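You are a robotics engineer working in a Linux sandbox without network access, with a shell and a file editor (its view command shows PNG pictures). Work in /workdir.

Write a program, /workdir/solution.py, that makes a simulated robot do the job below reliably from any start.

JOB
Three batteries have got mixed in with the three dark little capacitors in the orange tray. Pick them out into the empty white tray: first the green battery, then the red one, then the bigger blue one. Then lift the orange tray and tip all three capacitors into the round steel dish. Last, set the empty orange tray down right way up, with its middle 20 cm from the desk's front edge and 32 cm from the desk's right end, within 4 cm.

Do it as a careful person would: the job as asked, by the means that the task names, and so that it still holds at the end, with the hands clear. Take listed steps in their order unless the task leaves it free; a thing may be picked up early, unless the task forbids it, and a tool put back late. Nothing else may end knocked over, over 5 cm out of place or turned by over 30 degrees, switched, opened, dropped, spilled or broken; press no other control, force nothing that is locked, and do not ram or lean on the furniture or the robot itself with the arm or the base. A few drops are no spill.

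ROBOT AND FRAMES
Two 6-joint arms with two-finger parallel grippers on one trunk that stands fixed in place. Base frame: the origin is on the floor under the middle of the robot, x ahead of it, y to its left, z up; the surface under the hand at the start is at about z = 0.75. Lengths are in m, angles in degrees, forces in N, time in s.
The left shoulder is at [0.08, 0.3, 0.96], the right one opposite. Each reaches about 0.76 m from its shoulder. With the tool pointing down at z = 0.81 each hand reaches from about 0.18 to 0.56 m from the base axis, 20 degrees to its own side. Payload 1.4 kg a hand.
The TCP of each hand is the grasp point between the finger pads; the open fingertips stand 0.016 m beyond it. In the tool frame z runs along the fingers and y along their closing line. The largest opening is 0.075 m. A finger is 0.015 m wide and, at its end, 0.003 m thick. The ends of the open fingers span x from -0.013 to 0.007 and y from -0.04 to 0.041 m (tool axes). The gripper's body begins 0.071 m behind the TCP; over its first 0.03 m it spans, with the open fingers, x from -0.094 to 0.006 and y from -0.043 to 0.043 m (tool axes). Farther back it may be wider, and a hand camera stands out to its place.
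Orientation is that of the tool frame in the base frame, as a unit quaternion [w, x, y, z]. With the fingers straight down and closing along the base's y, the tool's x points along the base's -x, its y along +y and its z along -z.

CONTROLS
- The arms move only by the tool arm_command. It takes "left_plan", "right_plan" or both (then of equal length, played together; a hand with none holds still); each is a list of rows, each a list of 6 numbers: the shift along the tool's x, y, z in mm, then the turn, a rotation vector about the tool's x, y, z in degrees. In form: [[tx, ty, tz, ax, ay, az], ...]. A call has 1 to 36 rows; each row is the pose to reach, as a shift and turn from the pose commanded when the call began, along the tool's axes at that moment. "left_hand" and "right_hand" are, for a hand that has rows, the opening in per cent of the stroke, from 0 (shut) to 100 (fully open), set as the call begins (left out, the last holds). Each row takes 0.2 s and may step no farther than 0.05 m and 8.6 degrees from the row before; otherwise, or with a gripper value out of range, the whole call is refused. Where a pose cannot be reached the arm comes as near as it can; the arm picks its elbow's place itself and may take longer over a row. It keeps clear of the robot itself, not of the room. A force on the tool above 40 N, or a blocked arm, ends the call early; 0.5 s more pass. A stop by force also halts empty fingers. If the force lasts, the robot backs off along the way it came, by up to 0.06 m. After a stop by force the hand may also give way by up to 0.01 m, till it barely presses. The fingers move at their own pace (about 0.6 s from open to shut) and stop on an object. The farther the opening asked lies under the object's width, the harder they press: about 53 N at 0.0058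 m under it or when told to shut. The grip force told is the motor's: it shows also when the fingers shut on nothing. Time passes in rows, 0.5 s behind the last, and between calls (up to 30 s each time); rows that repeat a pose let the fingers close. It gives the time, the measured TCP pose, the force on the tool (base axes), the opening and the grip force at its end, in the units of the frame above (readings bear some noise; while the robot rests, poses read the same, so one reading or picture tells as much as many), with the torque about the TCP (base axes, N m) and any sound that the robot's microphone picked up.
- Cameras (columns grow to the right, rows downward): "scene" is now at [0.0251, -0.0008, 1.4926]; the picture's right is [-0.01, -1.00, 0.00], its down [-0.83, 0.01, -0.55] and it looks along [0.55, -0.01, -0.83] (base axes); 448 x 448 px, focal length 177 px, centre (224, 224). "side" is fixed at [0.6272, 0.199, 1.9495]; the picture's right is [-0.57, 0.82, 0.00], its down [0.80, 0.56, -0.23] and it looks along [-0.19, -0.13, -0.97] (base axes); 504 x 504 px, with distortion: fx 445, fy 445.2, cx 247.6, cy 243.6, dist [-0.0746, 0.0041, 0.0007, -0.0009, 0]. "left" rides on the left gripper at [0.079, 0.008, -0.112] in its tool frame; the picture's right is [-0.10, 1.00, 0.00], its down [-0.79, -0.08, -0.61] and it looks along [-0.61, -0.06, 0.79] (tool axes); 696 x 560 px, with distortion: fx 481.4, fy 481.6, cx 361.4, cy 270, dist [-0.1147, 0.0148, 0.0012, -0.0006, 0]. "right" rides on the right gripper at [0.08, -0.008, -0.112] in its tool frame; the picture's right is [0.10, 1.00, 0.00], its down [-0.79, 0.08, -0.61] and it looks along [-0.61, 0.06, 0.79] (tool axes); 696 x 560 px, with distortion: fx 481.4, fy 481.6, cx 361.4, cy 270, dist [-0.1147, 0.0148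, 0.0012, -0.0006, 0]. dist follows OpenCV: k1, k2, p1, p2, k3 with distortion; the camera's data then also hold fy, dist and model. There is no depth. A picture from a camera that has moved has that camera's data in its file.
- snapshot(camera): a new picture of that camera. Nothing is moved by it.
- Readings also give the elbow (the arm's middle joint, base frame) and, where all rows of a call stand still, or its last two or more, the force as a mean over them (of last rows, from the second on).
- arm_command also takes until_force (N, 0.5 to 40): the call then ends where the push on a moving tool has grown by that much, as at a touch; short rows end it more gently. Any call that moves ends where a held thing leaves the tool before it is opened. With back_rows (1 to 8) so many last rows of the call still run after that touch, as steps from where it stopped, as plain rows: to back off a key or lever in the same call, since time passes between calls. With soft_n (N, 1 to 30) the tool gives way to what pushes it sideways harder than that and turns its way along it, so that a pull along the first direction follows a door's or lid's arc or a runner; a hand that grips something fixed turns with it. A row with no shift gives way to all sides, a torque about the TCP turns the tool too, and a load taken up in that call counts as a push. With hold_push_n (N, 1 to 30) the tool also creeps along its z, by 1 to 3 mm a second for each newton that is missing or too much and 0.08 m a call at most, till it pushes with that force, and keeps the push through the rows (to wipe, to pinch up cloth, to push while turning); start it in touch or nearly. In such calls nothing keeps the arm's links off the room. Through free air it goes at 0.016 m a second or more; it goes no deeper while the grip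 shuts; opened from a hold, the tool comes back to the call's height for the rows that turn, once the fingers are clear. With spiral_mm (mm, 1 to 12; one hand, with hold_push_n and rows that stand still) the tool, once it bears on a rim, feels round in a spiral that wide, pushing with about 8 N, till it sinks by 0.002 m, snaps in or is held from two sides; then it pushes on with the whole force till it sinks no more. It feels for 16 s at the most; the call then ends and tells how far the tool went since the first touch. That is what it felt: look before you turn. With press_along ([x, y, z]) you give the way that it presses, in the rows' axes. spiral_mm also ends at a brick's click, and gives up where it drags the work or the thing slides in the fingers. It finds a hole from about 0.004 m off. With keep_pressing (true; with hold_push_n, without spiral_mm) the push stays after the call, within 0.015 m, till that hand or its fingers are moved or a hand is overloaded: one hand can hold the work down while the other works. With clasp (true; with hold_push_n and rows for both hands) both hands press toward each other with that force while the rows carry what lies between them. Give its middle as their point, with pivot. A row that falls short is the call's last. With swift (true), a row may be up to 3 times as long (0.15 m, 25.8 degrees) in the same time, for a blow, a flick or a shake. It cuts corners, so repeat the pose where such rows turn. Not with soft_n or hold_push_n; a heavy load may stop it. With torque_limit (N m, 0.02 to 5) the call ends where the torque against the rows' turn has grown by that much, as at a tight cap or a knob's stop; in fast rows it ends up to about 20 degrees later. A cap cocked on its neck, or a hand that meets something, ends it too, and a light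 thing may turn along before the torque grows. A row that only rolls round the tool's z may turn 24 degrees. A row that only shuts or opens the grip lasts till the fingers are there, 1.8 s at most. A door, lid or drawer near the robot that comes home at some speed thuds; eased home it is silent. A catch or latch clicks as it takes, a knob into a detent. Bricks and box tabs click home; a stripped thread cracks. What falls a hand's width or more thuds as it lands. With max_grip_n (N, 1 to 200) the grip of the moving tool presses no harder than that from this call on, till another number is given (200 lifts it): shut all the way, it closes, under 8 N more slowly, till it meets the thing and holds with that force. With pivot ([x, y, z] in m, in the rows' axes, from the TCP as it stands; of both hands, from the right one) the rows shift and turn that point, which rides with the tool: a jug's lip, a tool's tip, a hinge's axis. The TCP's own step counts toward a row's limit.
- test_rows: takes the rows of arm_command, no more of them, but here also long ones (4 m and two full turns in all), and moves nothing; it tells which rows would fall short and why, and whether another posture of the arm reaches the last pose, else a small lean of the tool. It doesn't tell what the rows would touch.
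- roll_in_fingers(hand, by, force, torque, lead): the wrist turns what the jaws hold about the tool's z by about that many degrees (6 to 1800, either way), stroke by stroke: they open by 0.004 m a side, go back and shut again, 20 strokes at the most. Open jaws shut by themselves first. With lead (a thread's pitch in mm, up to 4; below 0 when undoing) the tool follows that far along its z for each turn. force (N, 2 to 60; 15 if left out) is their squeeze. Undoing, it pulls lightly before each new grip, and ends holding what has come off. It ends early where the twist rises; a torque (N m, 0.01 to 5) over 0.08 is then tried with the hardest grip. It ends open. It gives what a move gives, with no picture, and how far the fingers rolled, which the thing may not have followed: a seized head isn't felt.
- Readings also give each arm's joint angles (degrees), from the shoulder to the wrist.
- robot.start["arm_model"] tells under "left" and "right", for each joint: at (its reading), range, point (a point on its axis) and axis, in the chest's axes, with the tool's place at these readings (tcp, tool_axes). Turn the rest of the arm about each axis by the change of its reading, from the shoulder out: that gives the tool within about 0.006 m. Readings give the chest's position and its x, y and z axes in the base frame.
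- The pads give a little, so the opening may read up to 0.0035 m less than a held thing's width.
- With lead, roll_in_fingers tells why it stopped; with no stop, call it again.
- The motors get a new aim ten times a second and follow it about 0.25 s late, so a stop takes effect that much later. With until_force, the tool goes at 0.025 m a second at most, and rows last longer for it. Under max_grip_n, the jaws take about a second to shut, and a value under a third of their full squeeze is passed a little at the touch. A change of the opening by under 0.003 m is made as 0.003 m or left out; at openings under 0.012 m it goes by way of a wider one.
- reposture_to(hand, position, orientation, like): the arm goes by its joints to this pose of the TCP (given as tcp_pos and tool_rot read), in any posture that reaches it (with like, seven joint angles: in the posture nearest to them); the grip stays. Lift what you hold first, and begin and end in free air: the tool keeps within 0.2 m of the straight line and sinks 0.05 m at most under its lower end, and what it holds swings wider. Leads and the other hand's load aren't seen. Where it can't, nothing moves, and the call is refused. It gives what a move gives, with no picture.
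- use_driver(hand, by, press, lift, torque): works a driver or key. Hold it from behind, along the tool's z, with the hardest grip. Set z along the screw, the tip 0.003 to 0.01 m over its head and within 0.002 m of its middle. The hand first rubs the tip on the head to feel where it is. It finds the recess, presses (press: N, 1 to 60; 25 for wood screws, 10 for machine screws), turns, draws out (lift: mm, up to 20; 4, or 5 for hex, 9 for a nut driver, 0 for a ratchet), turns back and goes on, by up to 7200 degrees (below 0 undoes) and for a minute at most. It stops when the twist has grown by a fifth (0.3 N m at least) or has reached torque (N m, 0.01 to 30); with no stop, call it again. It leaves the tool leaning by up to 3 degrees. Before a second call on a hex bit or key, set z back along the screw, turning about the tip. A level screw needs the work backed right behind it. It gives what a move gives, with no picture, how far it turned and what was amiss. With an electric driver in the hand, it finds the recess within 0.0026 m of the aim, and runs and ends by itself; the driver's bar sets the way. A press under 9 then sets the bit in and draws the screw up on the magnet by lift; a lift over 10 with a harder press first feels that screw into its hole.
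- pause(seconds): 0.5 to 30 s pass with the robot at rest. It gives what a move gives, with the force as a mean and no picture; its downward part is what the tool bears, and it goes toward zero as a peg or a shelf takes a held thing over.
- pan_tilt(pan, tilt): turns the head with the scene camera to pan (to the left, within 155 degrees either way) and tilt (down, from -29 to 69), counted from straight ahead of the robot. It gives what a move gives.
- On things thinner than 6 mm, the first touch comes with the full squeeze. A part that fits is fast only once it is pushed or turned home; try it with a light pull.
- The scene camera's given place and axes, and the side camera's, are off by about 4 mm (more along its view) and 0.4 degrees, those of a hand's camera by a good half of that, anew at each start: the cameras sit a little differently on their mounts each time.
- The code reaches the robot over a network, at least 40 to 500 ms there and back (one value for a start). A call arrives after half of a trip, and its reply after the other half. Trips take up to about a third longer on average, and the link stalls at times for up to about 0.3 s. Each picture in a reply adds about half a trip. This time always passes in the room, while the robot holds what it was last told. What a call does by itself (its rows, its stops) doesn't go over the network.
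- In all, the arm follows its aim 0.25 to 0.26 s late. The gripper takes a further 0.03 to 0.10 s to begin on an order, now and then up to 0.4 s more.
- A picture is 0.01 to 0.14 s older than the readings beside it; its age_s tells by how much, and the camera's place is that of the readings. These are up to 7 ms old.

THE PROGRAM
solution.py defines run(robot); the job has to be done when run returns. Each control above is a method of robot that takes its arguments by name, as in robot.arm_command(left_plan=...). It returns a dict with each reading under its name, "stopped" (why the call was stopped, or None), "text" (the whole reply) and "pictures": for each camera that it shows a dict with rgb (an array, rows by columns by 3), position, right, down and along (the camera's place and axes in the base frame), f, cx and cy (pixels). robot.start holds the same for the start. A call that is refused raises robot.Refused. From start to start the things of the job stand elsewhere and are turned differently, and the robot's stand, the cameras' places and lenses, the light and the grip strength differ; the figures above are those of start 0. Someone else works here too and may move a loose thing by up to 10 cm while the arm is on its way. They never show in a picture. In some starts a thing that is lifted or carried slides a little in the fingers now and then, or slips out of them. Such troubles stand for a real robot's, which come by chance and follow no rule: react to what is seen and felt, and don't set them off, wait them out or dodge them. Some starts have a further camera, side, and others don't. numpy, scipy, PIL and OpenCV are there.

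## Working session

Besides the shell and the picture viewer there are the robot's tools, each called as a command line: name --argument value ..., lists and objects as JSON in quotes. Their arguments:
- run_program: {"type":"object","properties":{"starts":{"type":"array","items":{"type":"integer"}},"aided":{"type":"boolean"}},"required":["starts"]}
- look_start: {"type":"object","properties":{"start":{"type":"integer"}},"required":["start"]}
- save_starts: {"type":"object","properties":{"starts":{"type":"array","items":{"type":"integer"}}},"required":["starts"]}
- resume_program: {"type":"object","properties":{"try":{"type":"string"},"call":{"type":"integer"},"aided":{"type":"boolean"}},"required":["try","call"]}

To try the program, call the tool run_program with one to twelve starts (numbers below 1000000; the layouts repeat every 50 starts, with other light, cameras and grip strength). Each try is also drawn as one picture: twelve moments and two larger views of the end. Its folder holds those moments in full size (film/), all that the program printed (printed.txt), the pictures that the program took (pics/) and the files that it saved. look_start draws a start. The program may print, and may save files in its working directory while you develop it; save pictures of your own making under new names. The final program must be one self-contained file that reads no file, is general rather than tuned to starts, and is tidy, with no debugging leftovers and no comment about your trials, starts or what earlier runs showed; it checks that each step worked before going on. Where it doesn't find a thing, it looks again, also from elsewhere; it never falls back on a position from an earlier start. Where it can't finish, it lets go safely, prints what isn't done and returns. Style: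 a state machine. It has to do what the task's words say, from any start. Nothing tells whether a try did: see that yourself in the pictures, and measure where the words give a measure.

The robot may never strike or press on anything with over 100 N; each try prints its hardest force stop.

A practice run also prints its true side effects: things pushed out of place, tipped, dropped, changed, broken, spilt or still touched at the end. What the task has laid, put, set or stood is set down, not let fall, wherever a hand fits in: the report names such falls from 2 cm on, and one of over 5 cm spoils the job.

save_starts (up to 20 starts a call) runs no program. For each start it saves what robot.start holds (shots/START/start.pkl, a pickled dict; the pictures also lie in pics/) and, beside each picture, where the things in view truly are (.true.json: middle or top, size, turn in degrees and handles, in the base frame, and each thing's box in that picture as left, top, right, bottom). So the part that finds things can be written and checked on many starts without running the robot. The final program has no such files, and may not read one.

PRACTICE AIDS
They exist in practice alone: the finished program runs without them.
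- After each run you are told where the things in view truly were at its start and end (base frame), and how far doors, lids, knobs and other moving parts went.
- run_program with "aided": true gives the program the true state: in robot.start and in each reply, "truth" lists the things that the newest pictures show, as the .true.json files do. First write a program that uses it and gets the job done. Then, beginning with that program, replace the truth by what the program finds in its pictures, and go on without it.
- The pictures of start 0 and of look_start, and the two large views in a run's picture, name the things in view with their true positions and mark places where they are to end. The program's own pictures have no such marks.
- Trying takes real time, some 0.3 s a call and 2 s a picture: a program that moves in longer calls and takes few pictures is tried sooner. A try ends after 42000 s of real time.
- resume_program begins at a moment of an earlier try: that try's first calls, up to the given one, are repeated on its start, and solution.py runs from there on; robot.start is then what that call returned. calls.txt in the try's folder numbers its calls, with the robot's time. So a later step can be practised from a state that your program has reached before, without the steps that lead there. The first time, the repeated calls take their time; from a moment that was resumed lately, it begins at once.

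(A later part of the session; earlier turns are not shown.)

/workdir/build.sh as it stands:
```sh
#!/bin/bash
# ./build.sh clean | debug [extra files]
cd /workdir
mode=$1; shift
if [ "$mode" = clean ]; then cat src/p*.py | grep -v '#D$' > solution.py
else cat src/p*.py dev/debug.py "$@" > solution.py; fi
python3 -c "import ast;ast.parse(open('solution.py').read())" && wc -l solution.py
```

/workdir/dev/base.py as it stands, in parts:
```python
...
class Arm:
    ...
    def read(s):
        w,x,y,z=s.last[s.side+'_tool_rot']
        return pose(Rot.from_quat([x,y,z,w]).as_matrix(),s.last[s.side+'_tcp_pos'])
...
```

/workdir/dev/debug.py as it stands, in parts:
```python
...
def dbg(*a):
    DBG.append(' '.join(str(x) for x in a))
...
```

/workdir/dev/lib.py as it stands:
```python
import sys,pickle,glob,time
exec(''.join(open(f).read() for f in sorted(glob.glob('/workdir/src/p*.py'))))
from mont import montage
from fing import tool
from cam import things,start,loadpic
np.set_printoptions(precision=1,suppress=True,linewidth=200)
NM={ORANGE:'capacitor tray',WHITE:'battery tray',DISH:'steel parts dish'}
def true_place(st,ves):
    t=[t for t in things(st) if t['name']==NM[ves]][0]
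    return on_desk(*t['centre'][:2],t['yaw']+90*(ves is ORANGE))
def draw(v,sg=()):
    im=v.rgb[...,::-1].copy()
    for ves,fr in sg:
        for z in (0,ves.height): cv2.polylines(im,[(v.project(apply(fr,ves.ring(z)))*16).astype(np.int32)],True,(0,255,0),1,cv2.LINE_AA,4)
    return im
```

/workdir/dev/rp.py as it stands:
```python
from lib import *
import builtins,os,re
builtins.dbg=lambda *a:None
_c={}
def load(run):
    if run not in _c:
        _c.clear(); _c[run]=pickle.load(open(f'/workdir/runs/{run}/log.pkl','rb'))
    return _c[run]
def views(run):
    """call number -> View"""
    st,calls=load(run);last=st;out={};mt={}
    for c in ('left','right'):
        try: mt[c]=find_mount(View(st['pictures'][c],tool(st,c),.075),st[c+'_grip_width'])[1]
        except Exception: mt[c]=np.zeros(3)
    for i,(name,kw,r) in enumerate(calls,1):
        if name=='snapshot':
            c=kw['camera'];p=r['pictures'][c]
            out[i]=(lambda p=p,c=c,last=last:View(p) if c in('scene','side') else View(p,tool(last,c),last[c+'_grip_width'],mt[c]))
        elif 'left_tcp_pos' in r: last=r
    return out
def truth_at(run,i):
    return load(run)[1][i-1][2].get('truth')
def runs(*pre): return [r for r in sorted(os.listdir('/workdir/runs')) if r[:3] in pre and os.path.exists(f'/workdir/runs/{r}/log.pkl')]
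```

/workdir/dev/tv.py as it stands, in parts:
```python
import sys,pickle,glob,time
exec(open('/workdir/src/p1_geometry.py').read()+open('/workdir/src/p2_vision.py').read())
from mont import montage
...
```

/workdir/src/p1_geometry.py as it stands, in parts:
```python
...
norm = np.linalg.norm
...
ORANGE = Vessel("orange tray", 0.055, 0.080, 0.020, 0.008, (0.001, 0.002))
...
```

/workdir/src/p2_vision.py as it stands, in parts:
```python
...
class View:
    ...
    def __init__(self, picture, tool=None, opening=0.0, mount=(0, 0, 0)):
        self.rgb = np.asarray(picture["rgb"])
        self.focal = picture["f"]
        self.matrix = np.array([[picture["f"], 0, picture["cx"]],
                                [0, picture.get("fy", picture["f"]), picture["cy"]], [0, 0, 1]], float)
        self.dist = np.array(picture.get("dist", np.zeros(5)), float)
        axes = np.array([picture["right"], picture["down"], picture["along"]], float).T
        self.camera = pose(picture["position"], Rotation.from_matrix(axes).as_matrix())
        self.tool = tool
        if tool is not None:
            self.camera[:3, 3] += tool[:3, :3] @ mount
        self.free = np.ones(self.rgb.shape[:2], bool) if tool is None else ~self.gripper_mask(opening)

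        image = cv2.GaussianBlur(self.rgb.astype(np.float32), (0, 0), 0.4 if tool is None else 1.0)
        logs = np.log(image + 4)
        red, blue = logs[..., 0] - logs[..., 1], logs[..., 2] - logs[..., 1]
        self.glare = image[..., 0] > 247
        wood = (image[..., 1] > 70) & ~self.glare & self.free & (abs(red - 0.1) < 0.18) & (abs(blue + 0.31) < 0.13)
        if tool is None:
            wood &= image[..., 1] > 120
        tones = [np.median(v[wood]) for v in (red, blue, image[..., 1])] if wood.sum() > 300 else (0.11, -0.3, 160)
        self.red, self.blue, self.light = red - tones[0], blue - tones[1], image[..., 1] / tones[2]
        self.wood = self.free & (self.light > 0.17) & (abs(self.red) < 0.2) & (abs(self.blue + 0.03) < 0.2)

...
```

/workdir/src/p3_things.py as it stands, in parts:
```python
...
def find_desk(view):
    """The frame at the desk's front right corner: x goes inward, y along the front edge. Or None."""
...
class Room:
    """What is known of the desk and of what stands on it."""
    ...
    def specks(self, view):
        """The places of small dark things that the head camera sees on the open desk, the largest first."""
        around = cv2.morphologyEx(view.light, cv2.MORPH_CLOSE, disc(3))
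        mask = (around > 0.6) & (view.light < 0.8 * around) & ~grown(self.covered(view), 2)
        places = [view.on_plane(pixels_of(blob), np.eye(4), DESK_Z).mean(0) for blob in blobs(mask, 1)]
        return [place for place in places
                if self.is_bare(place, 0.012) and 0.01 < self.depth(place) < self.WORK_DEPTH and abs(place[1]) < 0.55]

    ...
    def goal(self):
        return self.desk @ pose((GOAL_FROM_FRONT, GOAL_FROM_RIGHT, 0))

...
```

run_program --starts '[4,9]' --aided true

```text
start 4: the program ran to its end; ended at 204 s after 132 calls; force stops 0; side effects: none; picture: runs/011_start4/film.png
truly, at the start (base frame, m): small battery middle [0.505, 0.14, 0.759], turned 0.0 degrees; battery tray middle [0.521, 0.38, 0.758], turned -18.0 degrees; small battery middle [0.505, 0.1, 0.759], turned 0.0 degrees; aa battery middle [0.505, 0.06, 0.761], turned 0.0 degrees; capacitor tray middle [0.52, 0.1, 0.76], turned -90.0 degrees; steel parts dish middle [0.46, -0.1, 0.771], turned -90.0 degrees; capacitor middle [0.555, 0.149, 0.759], turned -90.0 degrees; capacitor middle [0.558, 0.109, 0.758], turned -90.0 degrees; capacitor middle [0.555, 0.064, 0.76], turned -90.0 degrees; bare desk strip top [0.48, -0.03, 0.75], turned -90.0 degrees; power resistor middle [0.686, -0.408, 0.758], turned -84.0 degrees; parts tray middle [0.735, -0.37, 0.758], turned -92.0 degrees; power resistor middle [0.73, -0.41, 0.758], turned -89.0 degrees; precision screwdriver middle [0.723, -0.521, 0.756], turned -6.0 degrees; plastic jug middle [0.584, 0.637, 0.818], turned -10.0 degrees; computer power button middle [0.655, 0.497, 1.121], slid to -0.0 (shut 0.0, open 0.002)
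truly, at the end (base frame, m): small battery middle [0.511, 0.415, 0.759], turned 3.0 degrees; battery tray middle [0.521, 0.38, 0.758], turned -18.0 degrees; small battery middle [0.516, 0.385, 0.759], turned 3.0 degrees; aa battery middle [0.507, 0.343, 0.761], turned 2.0 degrees; capacitor tray middle [0.571, -0.287, 0.76], turned -92.0 degrees; steel parts dish middle [0.46, -0.1, 0.771], turned -90.0 degrees; capacitor middle [0.469, -0.084, 0.769], turned 84.0 degrees; capacitor middle [0.458, -0.075, 0.77], turned -96.0 degrees; bare desk strip top [0.48, -0.03, 0.75], turned -90.0 degrees; plastic jug middle [0.584, 0.637, 0.818], turned -10.0 degrees
truly, parts that move: computer power button slides from 0 (shut) to 2 (open) mm: -0 at the start, -0 to -0 on the way, -0 at the end
off goal [20.5 -1.4]
The job is done.

start 9: the program ran to its end; ended at 218 s after 132 calls; force stops 0; side effects: none; picture: runs/011_start9/film.png
truly, at the start (base frame, m): small battery middle [0.455, 0.19, 0.759], turned 0.0 degrees; battery tray middle [0.476, 0.402, 0.758], turned 164.0 degrees; small battery middle [0.455, 0.15, 0.759], turned 0.0 degrees; aa battery middle [0.455, 0.11, 0.761], turned 0.0 degrees; capacitor tray middle [0.47, 0.15, 0.76], turned -90.0 degrees; steel parts dish middle [0.512, -0.041, 0.771], turned 94.0 degrees; capacitor middle [0.505, 0.199, 0.759], turned -90.0 degrees; capacitor middle [0.508, 0.159, 0.758], turned -90.0 degrees; capacitor middle [0.505, 0.114, 0.76], turned -90.0 degrees; bare desk strip top [0.43, 0.02, 0.75], turned -90.0 degrees; power resistor middle [0.636, -0.358, 0.758], turned -84.0 degrees; glass fuse middle [0.642, -0.252, 0.757], turned -98.0 degrees; power resistor middle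 [0.68, -0.36, 0.758], turned -89.0 degrees; blown fuse middle [0.682, -0.254, 0.757], turned -88.0 degrees; parts tray middle [0.685, -0.32, 0.758], turned -92.0 degrees; precision screwdriver middle [0.673, -0.471, 0.756], turned -6.0 degrees
truly, at the end (base frame, m): small battery middle [0.471, 0.438, 0.759], turned 2.0 degrees; battery tray middle [0.476, 0.402, 0.758], turned 164.0 degrees; small battery middle [0.469, 0.404, 0.759], turned 2.0 degrees; aa battery middle [0.467, 0.367, 0.761], turned 2.0 degrees; capacitor tray middle [0.514, -0.226, 0.76], turned -87.0 degrees; steel parts dish middle [0.512, -0.041, 0.771], turned 94.0 degrees; capacitor middle [0.55, -0.05, 0.769], turned 145.0 degrees; capacitor middle [0.485, 0.006, 0.768], turned -153.0 degrees; capacitor middle [0.49, -0.045, 0.77], turned -42.0 degrees; bare desk strip top [0.43, 0.02, 0.75], turned -90.0 degrees; plastic jug middle [0.534, 0.687, 0.818], turned -10.0 degrees
off goal [16.1  7.8]
The job is done.
```

```bash
cd /workdir && sed -n 1,32p runs/011_start4/dbg.txt | cut -c1-175; echo ...; grep -vE "^  #" runs/011_start4/dbg.txt | awk '/TAKE TRAY/,0' | cut -c1-150;  grep -hE "contents|specks|dish wood|in hand|miss" runs/011_start9/dbg.txt | cut -c1-150 | tr '\n' ';'
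```

```text
SURVEY
  #1 l n10 t2.8 aim[220. 460. 940.] lag[-0.5 -2.2 -2.4] [-0.2  0.5  0.2] w75.0 F[ 1.   1.1 -1.4] m22 
  #2 r n10 t5.4 aim[ 220. -460.  940.] lag[ 0.5 -0.4 -4.2] [ 0.2  0.6 -0.1] w75.0 F[ 1.  -0.1 -1.2] m22 
  #3 snap scene
room [ 560.3 -286.2] [array([526.6, 102.6]), array([526. , 381.7]), array([462.5, -97.5])] specks []
LOCATE green battery
  #4 l n16 t10.9 aim[473.9 113.2 872.5] lag[-0.6 -1.   2. ] [-0.4 -0.2  0.3] w75.0 F[-6.8  2.8 -1.2] m29 
  #5 snap left
   sight orange tray [525.   95.8] yaw -3.1 s0.99 d1.7 e[0.6 1.3 0.7] TRUE [520. 100. 760.] -90.0 0
   parts g[511.3 135.5]-4 r[509.8  96.1]-4 b[510.6  56.1]-4 TRUE [505. 140. 759.]0 [505. 100. 759.]0 [505.  60. 761.]0
PICK green battery
  #6 l n4 t13.2 aim[505.3 135.9 801.8] lag[ 2.4 -2.2  8.4] [-0.4 -0.7 -0.4] w39.9 F[ 0.6 -0.3  1.9] m55 
  #7 snap left
   sight orange tray [522.5  99.8] yaw 177.2 s0.98 d0.8 e[ 0.9  0.5 -0.1] TRUE [520. 100. 760.] -90.0 0
   parts g[509.3 140.2]-3 r[507.  100.2]-4 b[509.3  60.9]175 TRUE [505. 140. 759.]0 [505. 100. 759.]0 [505.  60. 761.]0
   pinch [0. 0. 0.] 26.5 8.0
  #8 l n4 t15.3 aim[503.  141.1 786.1] lag[ 0.2 -1.8  3.9] [-0.3 -0.2 -0.6] w26.0 F[-2.5  0.6  1.8] m56 
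  #9 l n6 t17.1 aim[502.7 142.9 761.1] lag[-0.2 -2.6 10.6] [-0.3 -0.3 -0.5] w26.0 F[-3.7  1.8  5.6] m57 
   miss [-0.5 -0.8  0.6]
  #10 l n2 t18.1 aim[502.7 142.9 773.7] lag[-1.8 -1.9 -1.3] [-0.2  0.2 -0.6] w26.0 F[-2.8  1.  -0.8] m56 
  #11 l n2 t19.1 aim[502.7 142.9 775.7] lag[-2.5 -1.7 -3.4] [-0.1  0.4 -0.6] w26.0 F[-2.5  1.4 -0.3] m56 
  #12 l n2 t20.1 aim[502.7 142.9 777.7] lag[-2.3 -1.6 -4.4] [-0.1  0.4 -0.6] w26.0 F[-2.3  1.  -1.3] m56 
  #13 l n2 t21.0 aim[502.7 142.9 779.7] lag[-3.3 -1.1 -5.8] [ 0.1  0.8 -0.6] w26.0 F[-1.8 -0.1 -1.3] m56 
  #14 l n4 t22.6 aim[502.7 142.9 779.7] lag[-2.8 -1.2 -4.4] [ 0.1  0.8 -0.6] w8.8 F[-2.   0.6  0.5] m56 
  #15 l n5 t24.2 aim[502.7 142.9 827.7] lag[-4.  -0.5 -9.3] [ 0.3  1.4 -0.5] w8.8 F[ 0.7 -0.3 -1.8] m49 
  #16 snap left
   in hand 0.31
PLACE green battery
  #17 l n11 t27.5 aim[510.  414.7 813. ] lag[1.3 0.4 2.8] [ 0.5 -0.2 -0. ] w8.8 F[-5.3 -1.7  0.6] m55 
  #18 snap left
   sight white tray [520.7 381.3] yaw 159.2 s0.98 d1.0 e[ 1.7  0.2 -0.5] TRUE [521. 380. 758.] -18.0 0
   parts TRUE [519. 414. 802.]3 [505. 100. 759.]0 [505.  58. 761.]0
...
TAKE TRAY
   grip left 0.8 (array([-53.5,  19.3,  22.9]), array([-0. , -5. , -8.7]))
   sight steel dish [ 461.8 -106.8] yaw 87.6 s0.99 d0.8 e[ 0.3 -0.6  2.8] TRUE [ 460. -100.  771.] -90.0 0
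   sight orange tray [524.7  96.2] yaw -3.1 s0.99 d1.3 e[0.8 0.8 1.6] TRUE [520. 100. 760.] -90.0 0
   grip left 0.8 (array([-53.5,  19.3,  22.9]), array([-0. , -5. , -8.7]))
   sight orange tray [518.8  94.6] yaw -2.6 s1.00 d1.2 e[ 0.5 -0.1  1.1] TRUE [520. 100. 760.] -90.0 0
   miss [ 2.5 -1.  -3. ]
   held 1.0 [ 2.2 -1.4  2.3] [ 0.1 -0.   0.1]
POUR
   pour 0.8 7
   dish wood 0.0
    TRUE capacitor tray [436. -74. 877.] -113.0 123
    TRUE capacitor [469. -84. 769.] 84.0 45
    TRUE capacitor [433. -75. 768.] -109.0 135
    TRUE capacitor [458. -75. 770.] -96.0 90
SET DOWN
   spot False [548.5  73.8] -15
   held 1.0 [-0.6  0.2  0.7] [-0.2 -0.1 -0.1]
   miss [ 1.9 -1.7 -2. ]
CHECK TRAY
   sight orange tray [550.1  71.4] yaw 165.3 s1.00 d3.1 e[ 0.6 -0.6 -0.3] TRUE [550.  78. 760.] -102.0 0
   contents 0
SURVEY
room [ 560.3 -286.2] [array([524.3, 380.2]), array([ 461.8, -106.8]), array([550.1,  71.4])] specks []
TAKE TRAY
   grip right 1.0 (array([-31. , -78.5,  21.1]), array([ 3.4,  0. , -9.4]))
   sight orange tray [552.4  84.7] yaw -10.1 s0.99 d1.0 e[0.  0.2 1. ] TRUE [550.  78. 760.] -102.0 0
   grip right 1.0 (array([ -8.5, -78.5,  20.5]), array([ 5.7,  0. , -8.2]))
   sight orange tray [551.6  79. ] yaw 169.6 s1.00 d1.3 e[-0.   0.6  1.5] TRUE [550.  78. 760.] -102.0 0
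   miss [1.2 0.1 0.7]
   held 1.0 [ 1.5  1.3 -1.8] [-0.2 -0.1 -0.5]
SET DOWN
   spot True [ 560.3 -286.2] 0
   held 1.0 [ 0.6 -0.5 -0.9] [-0.4  1.3  0.2]
   miss [ 4.7 -1.2  3.6]
CHECK TRAY
   sight orange tray [ 576.3 -283.5] yaw -0.1 s0.99 d2.0 e[-0.3  1.2 -1.2] TRUE [ 571. -287.  760.] -92.0 0
   contents 0
SURVEY
room [ 560.3 -286.2] [array([524.3, 380.2]), array([ 461.8, -106.8]), array([ 576.3, -283.5])] specks []
room [ 506.3 -230.8] [array([477.4, 157.6]), array([484.8, 412.6]), array([516.8, -35.9])] specks [];   miss [1.4 0.6 0.2];   in hand 0.31;   miss [1.9 0.3 2.4];   miss [-0.3 -0.2  0.1];   in hand 0.21;   miss [1.4 0.8 2.4];   miss [-0.2  0.9  0.2];   in hand 0.28;   miss [1.3 0.9 1.4];   miss [ 3.1 -2.  -3.1];   dish wood 0.0;   miss [ 4.   0.1 -2.2];   contents 0;room [ 506.3 -230.8] [array([478.2, 403.6]), array([511. , -48.5]), array([483.3, 149.7])] specks [];   miss [1.  1.7 0.5];   miss [7.4 0.  4.9];   contents 0;room [ 506.3 -230.8] [array([478.2, 403.6]), array([511. , -48.5]), array([ 519.2, -229.6])] specks [];
```

```bash
cd /workdir && python3 - <<'E'
p='src/p2_vision.py'; s=open(p).read()
s=s.replace('''        self.dist = np''','''        self.matrix[:2, 2] -= 0.5  # from pixel corners to pixel centres
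        self.dist = np''')
open(p,'w').write(s)
E
cat > dev/t_goal.py <<'E'
from rp import *
out=[];n=0
for run in runs('009','010','011'):
    st,calls=load(run);v=views(run)[3]();room=Room(v,find_desk(v))
    t=np.array([t for t in st['truth'] if t['name']=='capacitor tray'][0]['centre'][:2])
    out.append([*(room.goal[:2,3]-t-(.03,-.38)),*(room.places[ORANGE][:2,3]-t)]);n+=len(room.specks(v))
out=np.array(out)*1e3;print(out.mean(0),out.std(0),abs(out).max(0),n)
E
cd dev && python3 t_goal.py; cd ..; ./build.sh debug
```

```text
[ 4.8 -5.8  3.6  1.2] [4.6 4.3 4.8 4.1] [10.1 15.5  9.7  7.8] 1
1560 solution.py
```

run_program --starts '[13,14,15,16,17,18,19,20,21,22]' --aided true

```text
start 13: the program ran to its end; ended at 212 s after 137 calls; force stops 0; side effects: none; picture: runs/012_start13/film.png
truly, at the start (base frame, m): small battery middle [0.505, 0.24, 0.759], turned 0.0 degrees; battery tray middle [0.525, 0.427, 0.758], turned -174.0 degrees; small battery middle [0.505, 0.2, 0.759], turned 0.0 degrees; aa battery middle [0.505, 0.16, 0.761], turned 0.0 degrees; capacitor tray middle [0.52, 0.2, 0.76], turned -90.0 degrees; steel parts dish middle [0.522, 0.0, 0.771], turned -88.0 degrees; capacitor middle [0.555, 0.249, 0.759], turned -90.0 degrees; capacitor middle [0.558, 0.209, 0.758], turned -90.0 degrees; capacitor middle [0.555, 0.164, 0.76], turned -90.0 degrees; bare desk strip top [0.48, 0.07, 0.75], turned -90.0 degrees; power resistor middle [0.686, -0.308, 0.758], turned -84.0 degrees; glass fuse middle [0.692, -0.202, 0.757], turned -98.0 degrees; precision screwdriver middle [0.723, -0.421, 0.756], turned -6.0 degrees; power resistor middle [0.73, -0.31, 0.758], turned -89.0 degrees; parts tray middle [0.735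, -0.27, 0.758], turned -92.0 degrees; blown fuse middle [0.732, -0.204, 0.757], turned -88.0 degrees
truly, at the end (base frame, m): small battery middle [0.522, 0.459, 0.759], turned 0.0 degrees; battery tray middle [0.525, 0.427, 0.758], turned -174.0 degrees; small battery middle [0.52, 0.426, 0.759], turned 0.0 degrees; aa battery middle [0.511, 0.391, 0.761], turned -180.0 degrees; capacitor tray middle [0.557, -0.188, 0.76], turned -93.0 degrees; steel parts dish middle [0.522, 0.0, 0.771], turned -88.0 degrees; capacitor middle [0.514, 0.028, 0.769], turned -24.0 degrees; capacitor middle [0.499, 0.016, 0.77], turned -15.0 degrees; bare desk strip top [0.48, 0.07, 0.75], turned -90.0 degrees
off goal [  3.  -10.1]
The job is done.

start 14: the program ran to its end; ended at 244 s after 148 calls; force stops 0; side effects: none; picture: runs/012_start14/film.png
truly, at the start (base frame, m): small battery middle [0.505, 0.19, 0.759], turned 0.0 degrees; battery tray middle [0.511, 0.413, 0.758], turned -57.0 degrees; small battery middle [0.505, 0.15, 0.759], turned 0.0 degrees; aa battery middle [0.505, 0.11, 0.761], turned 0.0 degrees; capacitor tray middle [0.52, 0.15, 0.76], turned -90.0 degrees; steel parts dish middle [0.438, -0.043, 0.771], turned 96.0 degrees; capacitor middle [0.555, 0.199, 0.759], turned -90.0 degrees; capacitor middle [0.558, 0.159, 0.758], turned -90.0 degrees; capacitor middle [0.555, 0.114, 0.76], turned -90.0 degrees; bare desk strip top [0.48, 0.02, 0.75], turned -90.0 degrees; power resistor middle [0.686, -0.358, 0.758], turned -84.0 degrees; glass fuse middle [0.692, -0.252, 0.757], turned -98.0 degrees; power resistor middle [0.73, -0.36, 0.758], turned -89.0 degrees; blown fuse middle [0.732, -0.254, 0.757],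 turned -88.0 degrees; parts tray middle [0.735, -0.32, 0.758], turned -92.0 degrees; precision screwdriver middle [0.723, -0.471, 0.756], turned -6.0 degrees
truly, at the end (base frame, m): small battery middle [0.514, 0.445, 0.759], turned 2.0 degrees; battery tray middle [0.511, 0.413, 0.758], turned -57.0 degrees; small battery middle [0.506, 0.414, 0.759], turned 2.0 degrees; aa battery middle [0.504, 0.381, 0.761], turned 2.0 degrees; capacitor tray middle [0.557, -0.216, 0.76], turned -90.0 degrees; steel parts dish middle [0.438, -0.043, 0.771], turned 96.0 degrees; capacitor middle [0.468, -0.063, 0.769], turned 132.0 degrees; capacitor middle [0.4, -0.048, 0.768], turned -34.0 degrees; capacitor middle [0.429, -0.041, 0.77], turned -49.0 degrees; bare desk strip top [0.48, 0.02, 0.75], turned -90.0 degrees
Trouble: the left arm was stopped: stopped in row 5 (left hand): the held thing left the tool; the commanded pose is now the measured one
off goal [ 2.1 11.5]
The job is done.

start 15: the program ran to its end; ended at 208 s after 127 calls; force stops 0; side effects: none; picture: runs/012_start15/film.png
truly, at the start (base frame, m): small battery middle [0.455, 0.19, 0.759], turned 0.0 degrees; battery tray middle [0.457, 0.392, 0.758], turned 155.0 degrees; small battery middle [0.455, 0.15, 0.759], turned 0.0 degrees; aa battery middle [0.455, 0.11, 0.761], turned 0.0 degrees; capacitor tray middle [0.47, 0.15, 0.76], turned -90.0 degrees; steel parts dish middle [0.47, -0.037, 0.771], turned -165.0 degrees; capacitor middle [0.505, 0.199, 0.759], turned -90.0 degrees; capacitor middle [0.508, 0.159, 0.758], turned -90.0 degrees; capacitor middle [0.505, 0.114, 0.76], turned -90.0 degrees; bare desk strip top [0.43, 0.02, 0.75], turned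 -90.0 degrees; power resistor middle [0.636, -0.358, 0.758], turned -84.0 degrees; glass fuse middle [0.642, -0.252, 0.757], turned -98.0 degrees; blown fuse middle [0.682, -0.254, 0.757], turned -88.0 degrees; power resistor middle [0.68, -0.36, 0.758], turned -89.0 degrees; parts tray middle [0.685, -0.32, 0.758], turned -92.0 degrees; precision screwdriver middle [0.673, -0.471, 0.756], turned -6.0 degrees
truly, at the end (base frame, m): small battery middle [0.45, 0.424, 0.759], turned 0.0 degrees; battery tray middle [0.457, 0.392, 0.758], turned 155.0 degrees; small battery middle [0.452, 0.39, 0.759], turned 0.0 degrees; aa battery middle [0.444, 0.363, 0.761], turned 1.0 degrees; capacitor tray middle [0.503, -0.236, 0.76], turned -95.0 degrees; steel parts dish middle [0.47, -0.037, 0.771], turned -165.0 degrees; capacitor middle [0.44, -0.023, 0.769], turned 46.0 degrees; capacitor middle [0.508, -0.036, 0.77], turned -37.0 degrees; bare desk strip top [0.43, 0.02, 0.75], turned -90.0 degrees; plastic jug middle [0.534, 0.687, 0.818], turned -10.0 degrees
off goal [ 2.5 -4.4]
The job is done.

start 16: the program ran to its end; ended at 234 s after 125 calls; force stops 0; side effects: none; picture: runs/012_start16/film.png
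truly, at the start (base frame, m): small battery middle [0.505, 0.19, 0.759], turned 0.0 degrees; battery tray middle [0.503, 0.348, 0.758], turned 121.0 degrees; small battery middle [0.505, 0.15, 0.759], turned 0.0 degrees; aa battery middle [0.505, 0.11, 0.761], turned 0.0 degrees; capacitor tray middle [0.52, 0.15, 0.76], turned -90.0 degrees; steel parts dish middle [0.466, -0.028, 0.771], turned -83.0 degrees; capacitor middle [0.555, 0.199, 0.759], turned -90.0 degrees; capacitor middle [0.555, 0.114, 0.76], turned -90.0 degrees; bare desk strip top [0.48, 0.02, 0.75], turned -90.0 degrees; power resistor middle [0.686, -0.358, 0.758], turned -84.0 degrees; glass fuse middle [0.692, -0.252, 0.757], turned -98.0 degrees; power resistor middle [0.73, -0.36, 0.758], turned -89.0 degrees; blown fuse middle [0.732, -0.254, 0.757], turned -88.0 degrees; parts tray middle [0.735, -0.32, 0.758], turned -92.0 degrees; precision screwdriver middle [0.723, -0.471, 0.756], turned -6.0 degrees; case screw middle [0.702, 0.108, 0.756], turned 50.0 degrees
truly, at the end (base frame, m): small battery middle [0.511, 0.384, 0.759], turned 1.0 degrees; battery tray middle [0.503, 0.348, 0.758], turned 121.0 degrees; small battery middle [0.495, 0.348, 0.759], turned 1.0 degrees; aa battery middle [0.488, 0.314, 0.761], turned 1.0 degrees; capacitor tray middle [0.544, -0.228, 0.76], turned -87.0 degrees; steel parts dish middle [0.466, -0.028, 0.771], turned -83.0 degrees; capacitor middle [0.458, -0.011, 0.769], turned 73.0 degrees; capacitor middle [0.48, -0.008, 0.77], turned -94.0 degrees; bare desk strip top [0.48, 0.02, 0.75], turned -90.0 degrees
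off goal [-7.8  2.9]
The job is done.

start 17: the program ran to its end; ended at 257 s after 143 calls; force stops 0; side effects: none; picture: runs/012_start17/film.png
truly, at the start (base frame, m): small battery middle [0.455, 0.19, 0.759], turned 0.0 degrees; battery tray middle [0.47, 0.343, 0.758], turned 174.0 degrees; small battery middle [0.455, 0.15, 0.759], turned 0.0 degrees; aa battery middle [0.455, 0.11, 0.761], turned 0.0 degrees; capacitor tray middle [0.47, 0.15, 0.76], turned -90.0 degrees; steel parts dish middle [0.42, -0.041, 0.771], turned 22.0 degrees; capacitor middle [0.505, 0.199, 0.759], turned -90.0 degrees; capacitor middle [0.508, 0.159, 0.758], turned -90.0 degrees; capacitor middle [0.505, 0.114, 0.76], turned -90.0 degrees; bare desk strip top [0.43, 0.02, 0.75], turned -90.0 degrees; power resistor middle [0.636, -0.358, 0.758], turned -84.0 degrees; glass fuse middle [0.642, -0.252, 0.757], turned -98.0 degrees; power resistor middle [0.68, -0.36, 0.758], turned -89.0 degrees; blown fuse middle [0.682, -0.254, 0.757], turned -88.0 degrees; parts tray middle [0.685, -0.32, 0.758], turned -92.0 degrees; precision screwdriver middle [0.673, -0.471, 0.756], turned -6.0 degrees
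truly, at the end (base frame, m): small battery middle [0.466, 0.373, 0.759], turned 0.0 degrees; battery tray middle [0.47, 0.343, 0.758], turned 174.0 degrees; small battery middle [0.46, 0.342, 0.759], turned -1.0 degrees; aa battery middle [0.461, 0.308, 0.761], turned -1.0 degrees; capacitor tray middle [0.509, -0.242, 0.76], turned -91.0 degrees; steel parts dish middle [0.42, -0.041, 0.771], turned 22.0 degrees; capacitor middle [0.411, -0.066, 0.769], turned -65.0 degrees; capacitor middle [0.429, -0.024, 0.77], turned -171.0 degrees; bare desk strip top [0.43, 0.02, 0.75], turned -90.0 degrees; plastic jug middle [0.534, 0.687, 0.818], turned -10.0 degrees; computer power button middle [0.605, 0.547, 1.121], slid to -0.0 (shut 0.0, open 0.002)
truly, parts that move: computer power button slides from 0 (shut) to 2 (open) mm: -0 at the start, -0 to -0 on the way, -0 at the end
Trouble: the left arm was stopped: stopped in row 5 (left hand): the held thing left the tool; the commanded pose is now the measured one
off goal [ 8.6 -9.7]
The job is done.

start 18: the program ran to its end; ended at 246 s after 124 calls; force stops 0; side effects: none; picture: runs/012_start18/film.png
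truly, at the start (base frame, m): small battery middle [0.555, 0.19, 0.759], turned 0.0 degrees; battery tray middle [0.552, 0.404, 0.758], turned 61.0 degrees; small battery middle [0.555, 0.15, 0.759], turned 0.0 degrees; aa battery middle [0.555, 0.11, 0.761], turned 0.0 degrees; capacitor tray middle [0.57, 0.15, 0.76], turned -90.0 degrees; steel parts dish middle [0.558, -0.024, 0.771], turned -177.0 degrees; capacitor middle [0.605, 0.199, 0.759], turned -90.0 degrees; capacitor middle [0.605, 0.114, 0.76], turned -90.0 degrees; bare desk strip top [0.53, 0.02, 0.75], turned -90.0 degrees; power resistor middle [0.736, -0.358, 0.758], turned -84.0 degrees; glass fuse middle [0.742, -0.252, 0.757], turned -98.0 degrees; power resistor middle [0.78, -0.36, 0.758], turned -89.0 degrees; blown fuse middle [0.782, -0.254, 0.757], turned -88.0 degrees; parts tray middle [0.785, -0.32, 0.758], turned -92.0 degrees; precision screwdriver middle [0.773, -0.471, 0.756], turned -6.0 degrees; case screw middle [0.752, 0.108, 0.756], turned 50.0 degrees
truly, at the end (base frame, m): small battery middle [0.546, 0.439, 0.759], turned -2.0 degrees; battery tray middle [0.552, 0.404, 0.758], turned 61.0 degrees; small battery middle [0.544, 0.403, 0.759], turned -2.0 degrees; aa battery middle [0.551, 0.379, 0.761], turned -1.0 degrees; capacitor tray middle [0.607, -0.23, 0.76], turned -90.0 degrees; steel parts dish middle [0.558, -0.024, 0.771], turned -177.0 degrees; capacitor middle [0.555, -0.046, 0.769], turned -168.0 degrees; capacitor middle [0.549, 0.002, 0.77], turned 57.0 degrees; bare desk strip top [0.53, 0.02, 0.75], turned -90.0 degrees
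truly, parts that move: computer power button slides from 0 (shut) to 2 (open) mm: -0 at the start, -0 to -0 on the way, -0 at the end
off goal [4.3 1.8]
The job is done.

start 19: the program ran to its end; ended at 201 s after 134 calls; force stops 0; side effects: none; picture: runs/012_start19/film.png
truly, at the start (base frame, m): small battery middle [0.505, 0.19, 0.759], turned 0.0 degrees; battery tray middle [0.505, 0.325, 0.758], turned 99.0 degrees; small battery middle [0.505, 0.15, 0.759], turned 0.0 degrees; aa battery middle [0.505, 0.11, 0.761], turned 0.0 degrees; capacitor tray middle [0.52, 0.15, 0.76], turned -90.0 degrees; steel parts dish middle [0.445, -0.057, 0.771], turned 86.0 degrees; capacitor middle [0.555, 0.199, 0.759], turned -90.0 degrees; capacitor middle [0.558, 0.159, 0.758], turned -90.0 degrees; capacitor middle [0.555, 0.114, 0.76], turned -90.0 degrees; bare desk strip top [0.48, 0.02, 0.75], turned -90.0 degrees; power resistor middle [0.686, -0.358, 0.758], turned -84.0 degrees; glass fuse middle [0.692, -0.252, 0.757], turned -98.0 degrees; power resistor middle [0.73, -0.36, 0.758], turned -89.0 degrees; blown fuse middle [0.732, -0.254, 0.757], turned -88.0 degrees; parts tray middle [0.735, -0.32, 0.758], turned -92.0 degrees; precision screwdriver middle [0.723, -0.471, 0.756], turned -6.0 degrees
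truly, at the end (base frame, m): small battery middle [0.503, 0.356, 0.759], turned -1.0 degrees; battery tray middle [0.505, 0.325, 0.758], turned 99.0 degrees; small battery middle [0.502, 0.325, 0.759], turned -1.0 degrees; aa battery middle [0.497, 0.29, 0.761], turned -1.0 degrees; capacitor tray middle [0.543, -0.229, 0.76], turned -90.0 degrees; steel parts dish middle [0.445, -0.057, 0.771], turned 86.0 degrees; capacitor middle [0.477, -0.062, 0.769], turned 56.0 degrees; capacitor middle [0.447, -0.11, 0.768], turned -171.0 degrees; capacitor middle [0.448, -0.028, 0.77], turned -17.0 degrees; bare desk strip top [0.48, 0.02, 0.75], turned -90.0 degrees
off goal [-7.8  1.4]
The job is done.

start 20: the program ran to its end; ended at 200 s after 130 calls; force stops 0; side effects: none; picture: runs/012_start20/film.png
truly, at the start (base frame, m): small battery middle [0.505, 0.14, 0.759], turned 0.0 degrees; battery tray middle [0.508, 0.337, 0.758], turned -62.0 degrees; small battery middle [0.505, 0.1, 0.759], turned 0.0 degrees; aa battery middle [0.505, 0.06, 0.761], turned 0.0 degrees; capacitor tray middle [0.52, 0.1, 0.76], turned -90.0 degrees; steel parts dish middle [0.449, -0.095, 0.771], turned 94.0 degrees; capacitor middle [0.555, 0.149, 0.759], turned -90.0 degrees; capacitor middle [0.558, 0.109, 0.758], turned -90.0 degrees; capacitor middle [0.555, 0.064, 0.76], turned -90.0 degrees; bare desk strip top [0.48, -0.03, 0.75], turned -90.0 degrees; glass fuse middle [0.692, -0.302, 0.757], turned -98.0 degrees; power resistor middle [0.686, -0.408, 0.758], turned -84.0 degrees; blown fuse middle [0.732, -0.304, 0.757], turned -88.0 degrees; parts tray middle [0.735, -0.37, 0.758], turned -92.0 degrees; power resistor middle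 [0.73, -0.41, 0.758], turned -89.0 degrees; precision screwdriver middle [0.723, -0.521, 0.756], turned -6.0 degrees
truly, at the end (base frame, m): small battery middle [0.512, 0.371, 0.759], turned 0.0 degrees; battery tray middle [0.508, 0.337, 0.758], turned -62.0 degrees; small battery middle [0.5, 0.335, 0.759], turned 0.0 degrees; aa battery middle [0.5, 0.31, 0.761], turned 0.0 degrees; capacitor tray middle [0.544, -0.275, 0.76], turned -88.0 degrees; steel parts dish middle [0.449, -0.095, 0.771], turned 94.0 degrees; capacitor middle [0.478, -0.079, 0.769], turned -140.0 degrees; capacitor middle [0.422, -0.097, 0.77], turned -4.0 degrees; bare desk strip top [0.48, -0.03, 0.75], turned -90.0 degrees; plastic jug middle [0.584, 0.637, 0.818], turned -10.0 degrees
truly, parts that move: computer power button slides from 0 (shut) to 2 (open) mm: -0 at the start, -0 to -0 on the way, -0 at the end
off goal [-8.1  4.1]
The job is done.

start 21: the program ran to its end; ended at 209 s after 133 calls; force stops 0; side effects: none; picture: runs/012_start21/film.png
truly, at the start (base frame, m): small battery middle [0.555, 0.24, 0.759], turned 0.0 degrees; battery tray middle [0.551, 0.42, 0.758], turned -153.0 degrees; small battery middle [0.555, 0.2, 0.759], turned 0.0 degrees; aa battery middle [0.555, 0.16, 0.761], turned 0.0 degrees; capacitor tray middle [0.57, 0.2, 0.76], turned -90.0 degrees; steel parts dish middle [0.569, -0.002, 0.771], turned -3.0 degrees; capacitor middle [0.605, 0.249, 0.759], turned -90.0 degrees; capacitor middle [0.608, 0.209, 0.758], turned -90.0 degrees; capacitor middle [0.605, 0.164, 0.76], turned -90.0 degrees; bare desk strip top [0.53, 0.07, 0.75], turned -90.0 degrees; power resistor middle [0.736, -0.308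, 0.758], turned -84.0 degrees; glass fuse middle [0.742, -0.202, 0.757], turned -98.0 degrees; precision screwdriver middle [0.773, -0.421, 0.756], turned -6.0 degrees; case screw middle [0.752, 0.158, 0.756], turned 50.0 degrees; power resistor middle [0.78, -0.31, 0.758], turned -89.0 degrees; parts tray middle [0.785, -0.27, 0.758], turned -92.0 degrees
truly, at the end (base frame, m): small battery middle [0.546, 0.453, 0.759], turned -3.0 degrees; battery tray middle [0.551, 0.42, 0.758], turned -153.0 degrees; small battery middle [0.546, 0.418, 0.759], turned -3.0 degrees; aa battery middle [0.539, 0.386, 0.761], turned -3.0 degrees; capacitor tray middle [0.61, -0.177, 0.76], turned -87.0 degrees; steel parts dish middle [0.569, -0.002, 0.771], turned -3.0 degrees; capacitor middle [0.58, -0.017, 0.769], turned 141.0 degrees; capacitor middle [0.558, -0.004, 0.768], turned -134.0 degrees; capacitor middle [0.594, 0.033, 0.77], turned -142.0 degrees; bare desk strip top [0.53, 0.07, 0.75], turned -90.0 degrees
off goal [ 4.1 -1.8]
The job is done.

start 22: the program ran to its end; ended at 284 s after 140 calls; force stops 0; side effects: none; picture: runs/012_start22/film.png
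truly, at the start (base frame, m): small battery middle [0.505, 0.24, 0.759], turned 0.0 degrees; battery tray middle [0.512, 0.494, 0.758], turned -178.0 degrees; small battery middle [0.505, 0.2, 0.759], turned 0.0 degrees; aa battery middle [0.505, 0.16, 0.761], turned 0.0 degrees; capacitor tray middle [0.52, 0.2, 0.76], turned -90.0 degrees; steel parts dish middle [0.496, 0.019, 0.771], turned -177.0 degrees; capacitor middle [0.555, 0.249, 0.759], turned -90.0 degrees; capacitor middle [0.555, 0.164, 0.76], turned -90.0 degrees; bare desk strip top [0.48, 0.07, 0.75], turned -90.0 degrees; power resistor middle [0.686, -0.308, 0.758], turned -84.0 degrees; glass fuse middle [0.692, -0.202, 0.757], turned -98.0 degrees; precision screwdriver middle [0.723, -0.421, 0.756], turned -6.0 degrees; power resistor middle [0.73, -0.31, 0.758], turned -89.0 degrees; parts tray middle [0.735, -0.27, 0.758], turned -92.0 degrees; precision screwdriver middle [0.733, -0.454, 0.756], turned 3.0 degrees; blown fuse middle [0.732, -0.204, 0.757], turned -88.0 degrees
truly, at the end (base frame, m): small battery middle [0.504, 0.523, 0.759], turned 2.0 degrees; battery tray middle [0.512, 0.494, 0.758], turned -178.0 degrees; small battery middle [0.505, 0.491, 0.759], turned 2.0 degrees; aa battery middle [0.503, 0.449, 0.761], turned 2.0 degrees; capacitor tray middle [0.538, -0.179, 0.76], turned -103.0 degrees; steel parts dish middle [0.496, 0.019, 0.771], turned -177.0 degrees; capacitor middle [0.467, 0.023, 0.769], turned 105.0 degrees; capacitor middle [0.544, -0.008, 0.767], turned -131.0 degrees; capacitor middle [0.513, 0.035, 0.77], turned -149.0 degrees; bare desk strip top [0.48, 0.07, 0.75], turned -90.0 degrees
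truly, parts that move: computer power button slides from 0 (shut) to 2 (open) mm: -0 at the start, -0 to -0 on the way, -0 at the end
Trouble: the right arm was stopped: it fell short
off goal [-14.9   0.6]
The job is done.
```

```bash
cd /workdir && cat > dev/check.py <<'E'
from rp import *
for run in runs(*sys.argv[1:]):
    st,calls=load(run)
    if not st.get('truth'): continue
    last={};t0=np.array([t for t in st['truth'] if t['name']=='capacitor tray'][0]['centre'][:2])
    for n,kw,r in calls:
        for t in r.get('truth') or []:
            if 'centre' in t: last[(t['name'],max(t['size']) if t['name']=='capacitor' else 0)]=np.array(t['centre'])
    d=last[('steel parts dish',0)]
    caps=[(round(norm((c-d)[:2])*1e3),round((c[2]-.75)*1e3)) for (n,s),c in sorted(last.items()) if n=='capacitor']
    txt=open(f'../runs/{run}/dbg.txt').read()
    print(run,'caps',caps,'goal',(last[('capacitor tray',0)][:2]-t0-(.03,-.38))*1e3,'cont',re.findall(r'contents (\d+)',txt),'pour',re.findall(r'pour (\S+ \d)',txt),'wood',re.findall(r'wood (\S+)',txt),'specks',[len(re.findall(r'\[ ?-?\d',x)) for x in re.findall(r'specks (.*)',txt)],'hand',min(re.findall(r'in hand (\S+)',txt),default=0))
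E
cd dev && python3 check.py 012; cd ..; for r in 14 17; do grep -B7 -A14 TROUBLE runs/012_start$r/dbg.txt | cut -c1-135; echo; done; grep -B8 -A6 TROUBLE runs/012_start22/dbg.txt | cut -c1-140
```

```text
012_start13 caps [(19, 29), (29, 19), (28, 20)] goal [ 7. -8.] cont ['0', '0'] pour ['0.8 7'] wood ['0.0'] specks [0, 0, 0] hand 0.22
012_start14 caps [(38, 18), (36, 19), (9, 20)] goal [ 7. 14.] cont ['0', '0'] pour ['0.8 6'] wood ['0.0'] specks [0, 0, 0, 0] hand 0.22
012_start15 caps [(49, 18), (33, 19), (38, 20)] goal [ 3. -6.] cont ['0', '0'] pour ['0.8 6'] wood ['0.0'] specks [0, 0, 0] hand 0.21
012_start16 caps [(13, 18), (19, 19), (24, 20)] goal [-6.  2.] cont ['0', '0'] pour ['0.8 6'] wood ['0.0'] specks [0, 0, 0] hand 0.23
012_start17 caps [(56, 18), (27, 19), (19, 20)] goal [  9. -12.] cont ['0', '0'] pour ['0.8 6'] wood ['0.0'] specks [0, 0, 0, 0] hand 0.21
012_start18 caps [(32, 18), (22, 19), (28, 20)] goal [7. 0.] cont ['0', '0'] pour ['0.8 7'] wood ['0.0'] specks [0, 0, 0] hand 0.21
012_start19 caps [(53, 18), (32, 19), (29, 20)] goal [-7.  1.] cont ['0', '0'] pour ['0.8 6'] wood ['0.0'] specks [0, 0, 0] hand 0.2
012_start20 caps [(38, 18), (33, 19), (27, 20)] goal [-6.  5.] cont ['0', '0'] pour ['0.8 7'] wood ['0.001'] specks [0, 0, 0] hand 0.23
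012_start21 caps [(11, 18), (19, 19), (43, 20)] goal [10.  3.] cont ['0', '0'] pour ['0.8 7'] wood ['0.0'] specks [0, 0, 0] hand 0.22
012_start22 caps [(55, 17), (29, 19), (23, 20)] goal [-12.   1.] cont ['0', '0'] pour ['0.8 6'] wood ['0.0'] specks [0, 0, 0, 0] hand 0.24
   miss [ 0.  -1.1 -0.9]
  #79 l n2 t117.2 aim[463.  168.8 777.8] lag[ 0.7 -1.8 -1.1] [-0.3 -0.5 -0.2] w25.5 F[-1.4 -0.6 -1.1] m28 
  #80 l n2 t118.3 aim[463.  168.8 779.8] lag[ 0.2 -1.8 -2.7] [-0.3 -0.4 -0.2] w25.5 F[ 0.1 -0.5 -1.4] m28 
  #81 l n2 t119.3 aim[463.  168.8 781.8] lag[-2.3 -2.  -4.4] [-0.3  0.5 -0.3] w25.5 F[ 1.2  0.2 -2.5] m28 
  #82 l n2 t120.3 aim[463.  168.8 783.8] lag[-3.6 -1.7 -5.7] [-0.3  0.8 -0.3] w25.5 F[ 2.6 -0.3 -3. ] m28 
  #83 l n4 t122.0 aim[463.  168.8 783.8] lag[-2.9 -1.6 -4.7] [-0.1  0.4 -0.4] w2.3 F[1.2 0.9 0. ] m28 
  #84 l n5 t124.0 aim[463.  168.8 833.8] lag[-4.  -0.6 -6.7] [ 0.1  0.8 -0.3] w0.0 F[ 0.1 -0.7  0.1] m28 stopped in row 5 (left hand): 
TROUBLE the left arm was stopped: stopped in row 5 (left hand): the held thing left the tool; the commanded pose is now the measured on
RECOVER
  #85 l n4 t125.6 aim[459.  168.2 827.1] lag[ 0.  -0.2  0. ] [0. 0. 0.] w12.0 F[ 0.   0.7 -0.5] m28 
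  #86 l n5 t127.3 aim[459.  168.2 877.1] lag[-2.9 -0.9 -6.9] [-0.   1.1 -0.1] w12.0 F[ 2.5 -0.2 -3.4] m28 
SURVEY
  #87 l n11 t130.2 aim[220.  460.  944.4] lag[2.4 0.1 0.6] [-0.3  0.1  0.1] w12.0 F[ 1.9  3.1 -0.3] m21 
  #88 snap scene
room [ 549.8 -218. ] [array([514.6, 418.4]), array([432.1, -57. ]), array([502. , 154.6])] specks []
TAKE TRAY
   grip left 0.8 (array([ 53.5, -19.3,  22.9]), array([ 0. ,  5. , -8.7]))
  #89 l n19 t135.8 aim[382.2 -36.9 876.9] lag[-0.  -1.5  3.2] [-0.5 -0.2  0.2] w74.7 F[ 4.5 -5.4  1. ] m24 
  #90 snap left
   sight steel dish [431.9 -56.3] yaw 49.8 s0.99 d1.0 e[-3.  -1.   3.2] TRUE [438. -43. 771.] 96.0 0
  #91 l n9 t138.8 aim[448.9 163.1 875.7] lag[-0.   0.2 -4.3] [0.4 0.5 0.2] w74.7 F[ 7.  -2.3 -0.4] m35 
  #92 snap left

  #78 l n6 t125.4 aim[420.  166.8 758. ] lag[ 1.9 -1.  10. ] [-0.9 -0.8  0.1] w25.8 F[-3.8  1.6  4.8] m25 
   miss [ 3.9 -2.8 -0. ]
  #79 l n2 t126.6 aim[420.  166.8 770. ] lag[ 0.7 -0.7 -1.4] [-1.  -0.5  0.1] w26.0 F[ 1.4  0.7 -1.9] m25 
  #80 l n2 t127.8 aim[420.  166.8 772. ] lag[ 0.  -0.7 -3. ] [-0.8 -0.2  0.1] w26.0 F[ 0.1  0.7 -2. ] m25 
  #81 l n2 t129.0 aim[420.  166.8 774. ] lag[-1.9 -0.8 -4.4] [-0.5  0.3  0. ] w25.8 F[ 2.5  0.1 -1.5] m25 
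  #82 l n4 t130.7 aim[420.  166.8 774. ] lag[-1.8 -0.9 -4.3] [-0.5  0.3  0. ] w2.5 F[0.7 0.5 0.1] m25 
  #83 l n5 t132.9 aim[420.  166.8 824. ] lag[-3.8  0.8 -7. ] [-0.   0.6  0.2] w0.0 F[-0.1  0.3  0.5] m25 stopped in row 5 (left hand): 
TROUBLE the left arm was stopped: stopped in row 5 (left hand): the held thing left the tool; the commanded pose is now the measured on
RECOVER
  #84 l n4 t134.5 aim[416.2 167.6 817. ] lag[0.  0.2 0. ] [0. 0. 0.] w12.0 F[ 0.1  0.5 -0.2] m25 
  #85 l n5 t136.3 aim[416.2 167.6 867. ] lag[-3.2  0.  -6. ] [ 0.   0.9 -0. ] w12.0 F[-0.8  0.3 -1.9] m25 
SURVEY
  #86 l n11 t139.4 aim[220.  460.  935.1] lag[ 0.4 -1.4 -1.8] [-0.6  0.5  0.2] w12.0 F[ 2.5  0.6 -0.6] m23 
  #87 snap scene
room [ 504.1 -240.8] [array([472. , 342.2]), array([426.9, -29.1]), array([462.7, 140.5])] specks []
TAKE TRAY
   grip left 0.8 (array([-53.5,  19.3,  22.9]), array([-0. , -5. , -8.7]))
  #88 l n18 t145.3 aim[376.7  -9.9 867.6] lag[0.2 0.5 2.7] [-0.5 -0.2  0.3] w74.7 F[0.9 0.5 0.3] m31 
  #89 snap left
   sight steel dish [424.1 -30.1] yaw 34.7 s0.99 d0.8 e[ 2.1  3.9 -0.3] TRUE [420. -41. 771.] 22.0 0
  #90 l n7 t148.4 aim[409.9 150.6 872.3] lag[ 0.  -0.5 -1.8] [0.6 0.4 0.1] w74.7 F[ 3.6 -1.4  0.3] m40 
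  #91 snap left

  #107 snap right
   sight orange tray [513.5 201.1] yaw -1.3 s1.00 d1.2 e[ 0.9  3.3 -5. ] TRUE [505. 212. 760.] -89.0 0
  #108 r n6 t218.8 aim[503.1 122.8 800.5] lag[-10.8  -5.3  11.5] [ 0.  -0.2  0. ] w26.4 F[-1.6 -2.3  0.5] m-19 
  #109 snap right
   sight orange tray [514.8 203.2] yaw -0.6 s0.99 d1.8 e[ 1.5  3.2 -5.5] TRUE [505. 212. 760.] -89.0 0
  #110 r n5 t220.9 aim[503.2 125.9 779.5] lag[-11.8  -7.8  31.8] [-1.1 -2.7 -0.4] w26.4 F[ 3.   4.  -1.4] m-21 
  #111 r n2 t222.1 aim[515.  133.7 779.5] lag[-24.5 -18.6  25.4] [-2.8 -4.9 -0.9] w26.4 F[-1.1 -0.1 -0.3] m-29 
  #112 r n2 t223.3 aim[527.6 144.6 779.5] lag[-35.  -27.6  32.9] [-3.6 -7.4 -1.5] w26.4 F[-4.1 -4.8  0.9] m-38 
TROUBLE the right arm was stopped: it fell short
RECOVER
  #113 r n4 t225.3 aim[492.6 117.  812.4] lag[1.8 2.4 4.7] [ 0.8 -0.4  0.1] w38.4 F[-1.6 -1.7  0.9] m-12 
  #114 r n5 t227.3 aim[474.6  99.6 862.4] lag[ 0.3 -2.1 -8.2] [-0.4  0.6  0.1] w38.4 F[ 4.6  6.1 -0.2] m12 
SURVEY
  #115 r n17 t231.9 aim[ 220.  -460.   934.5] lag[ 1.5 -0.2 -1.9] [ 0.1  0.1 -0.1] w38.4 F[-2.4  4.6 -2.5] m23 
  #116 snap scene
```

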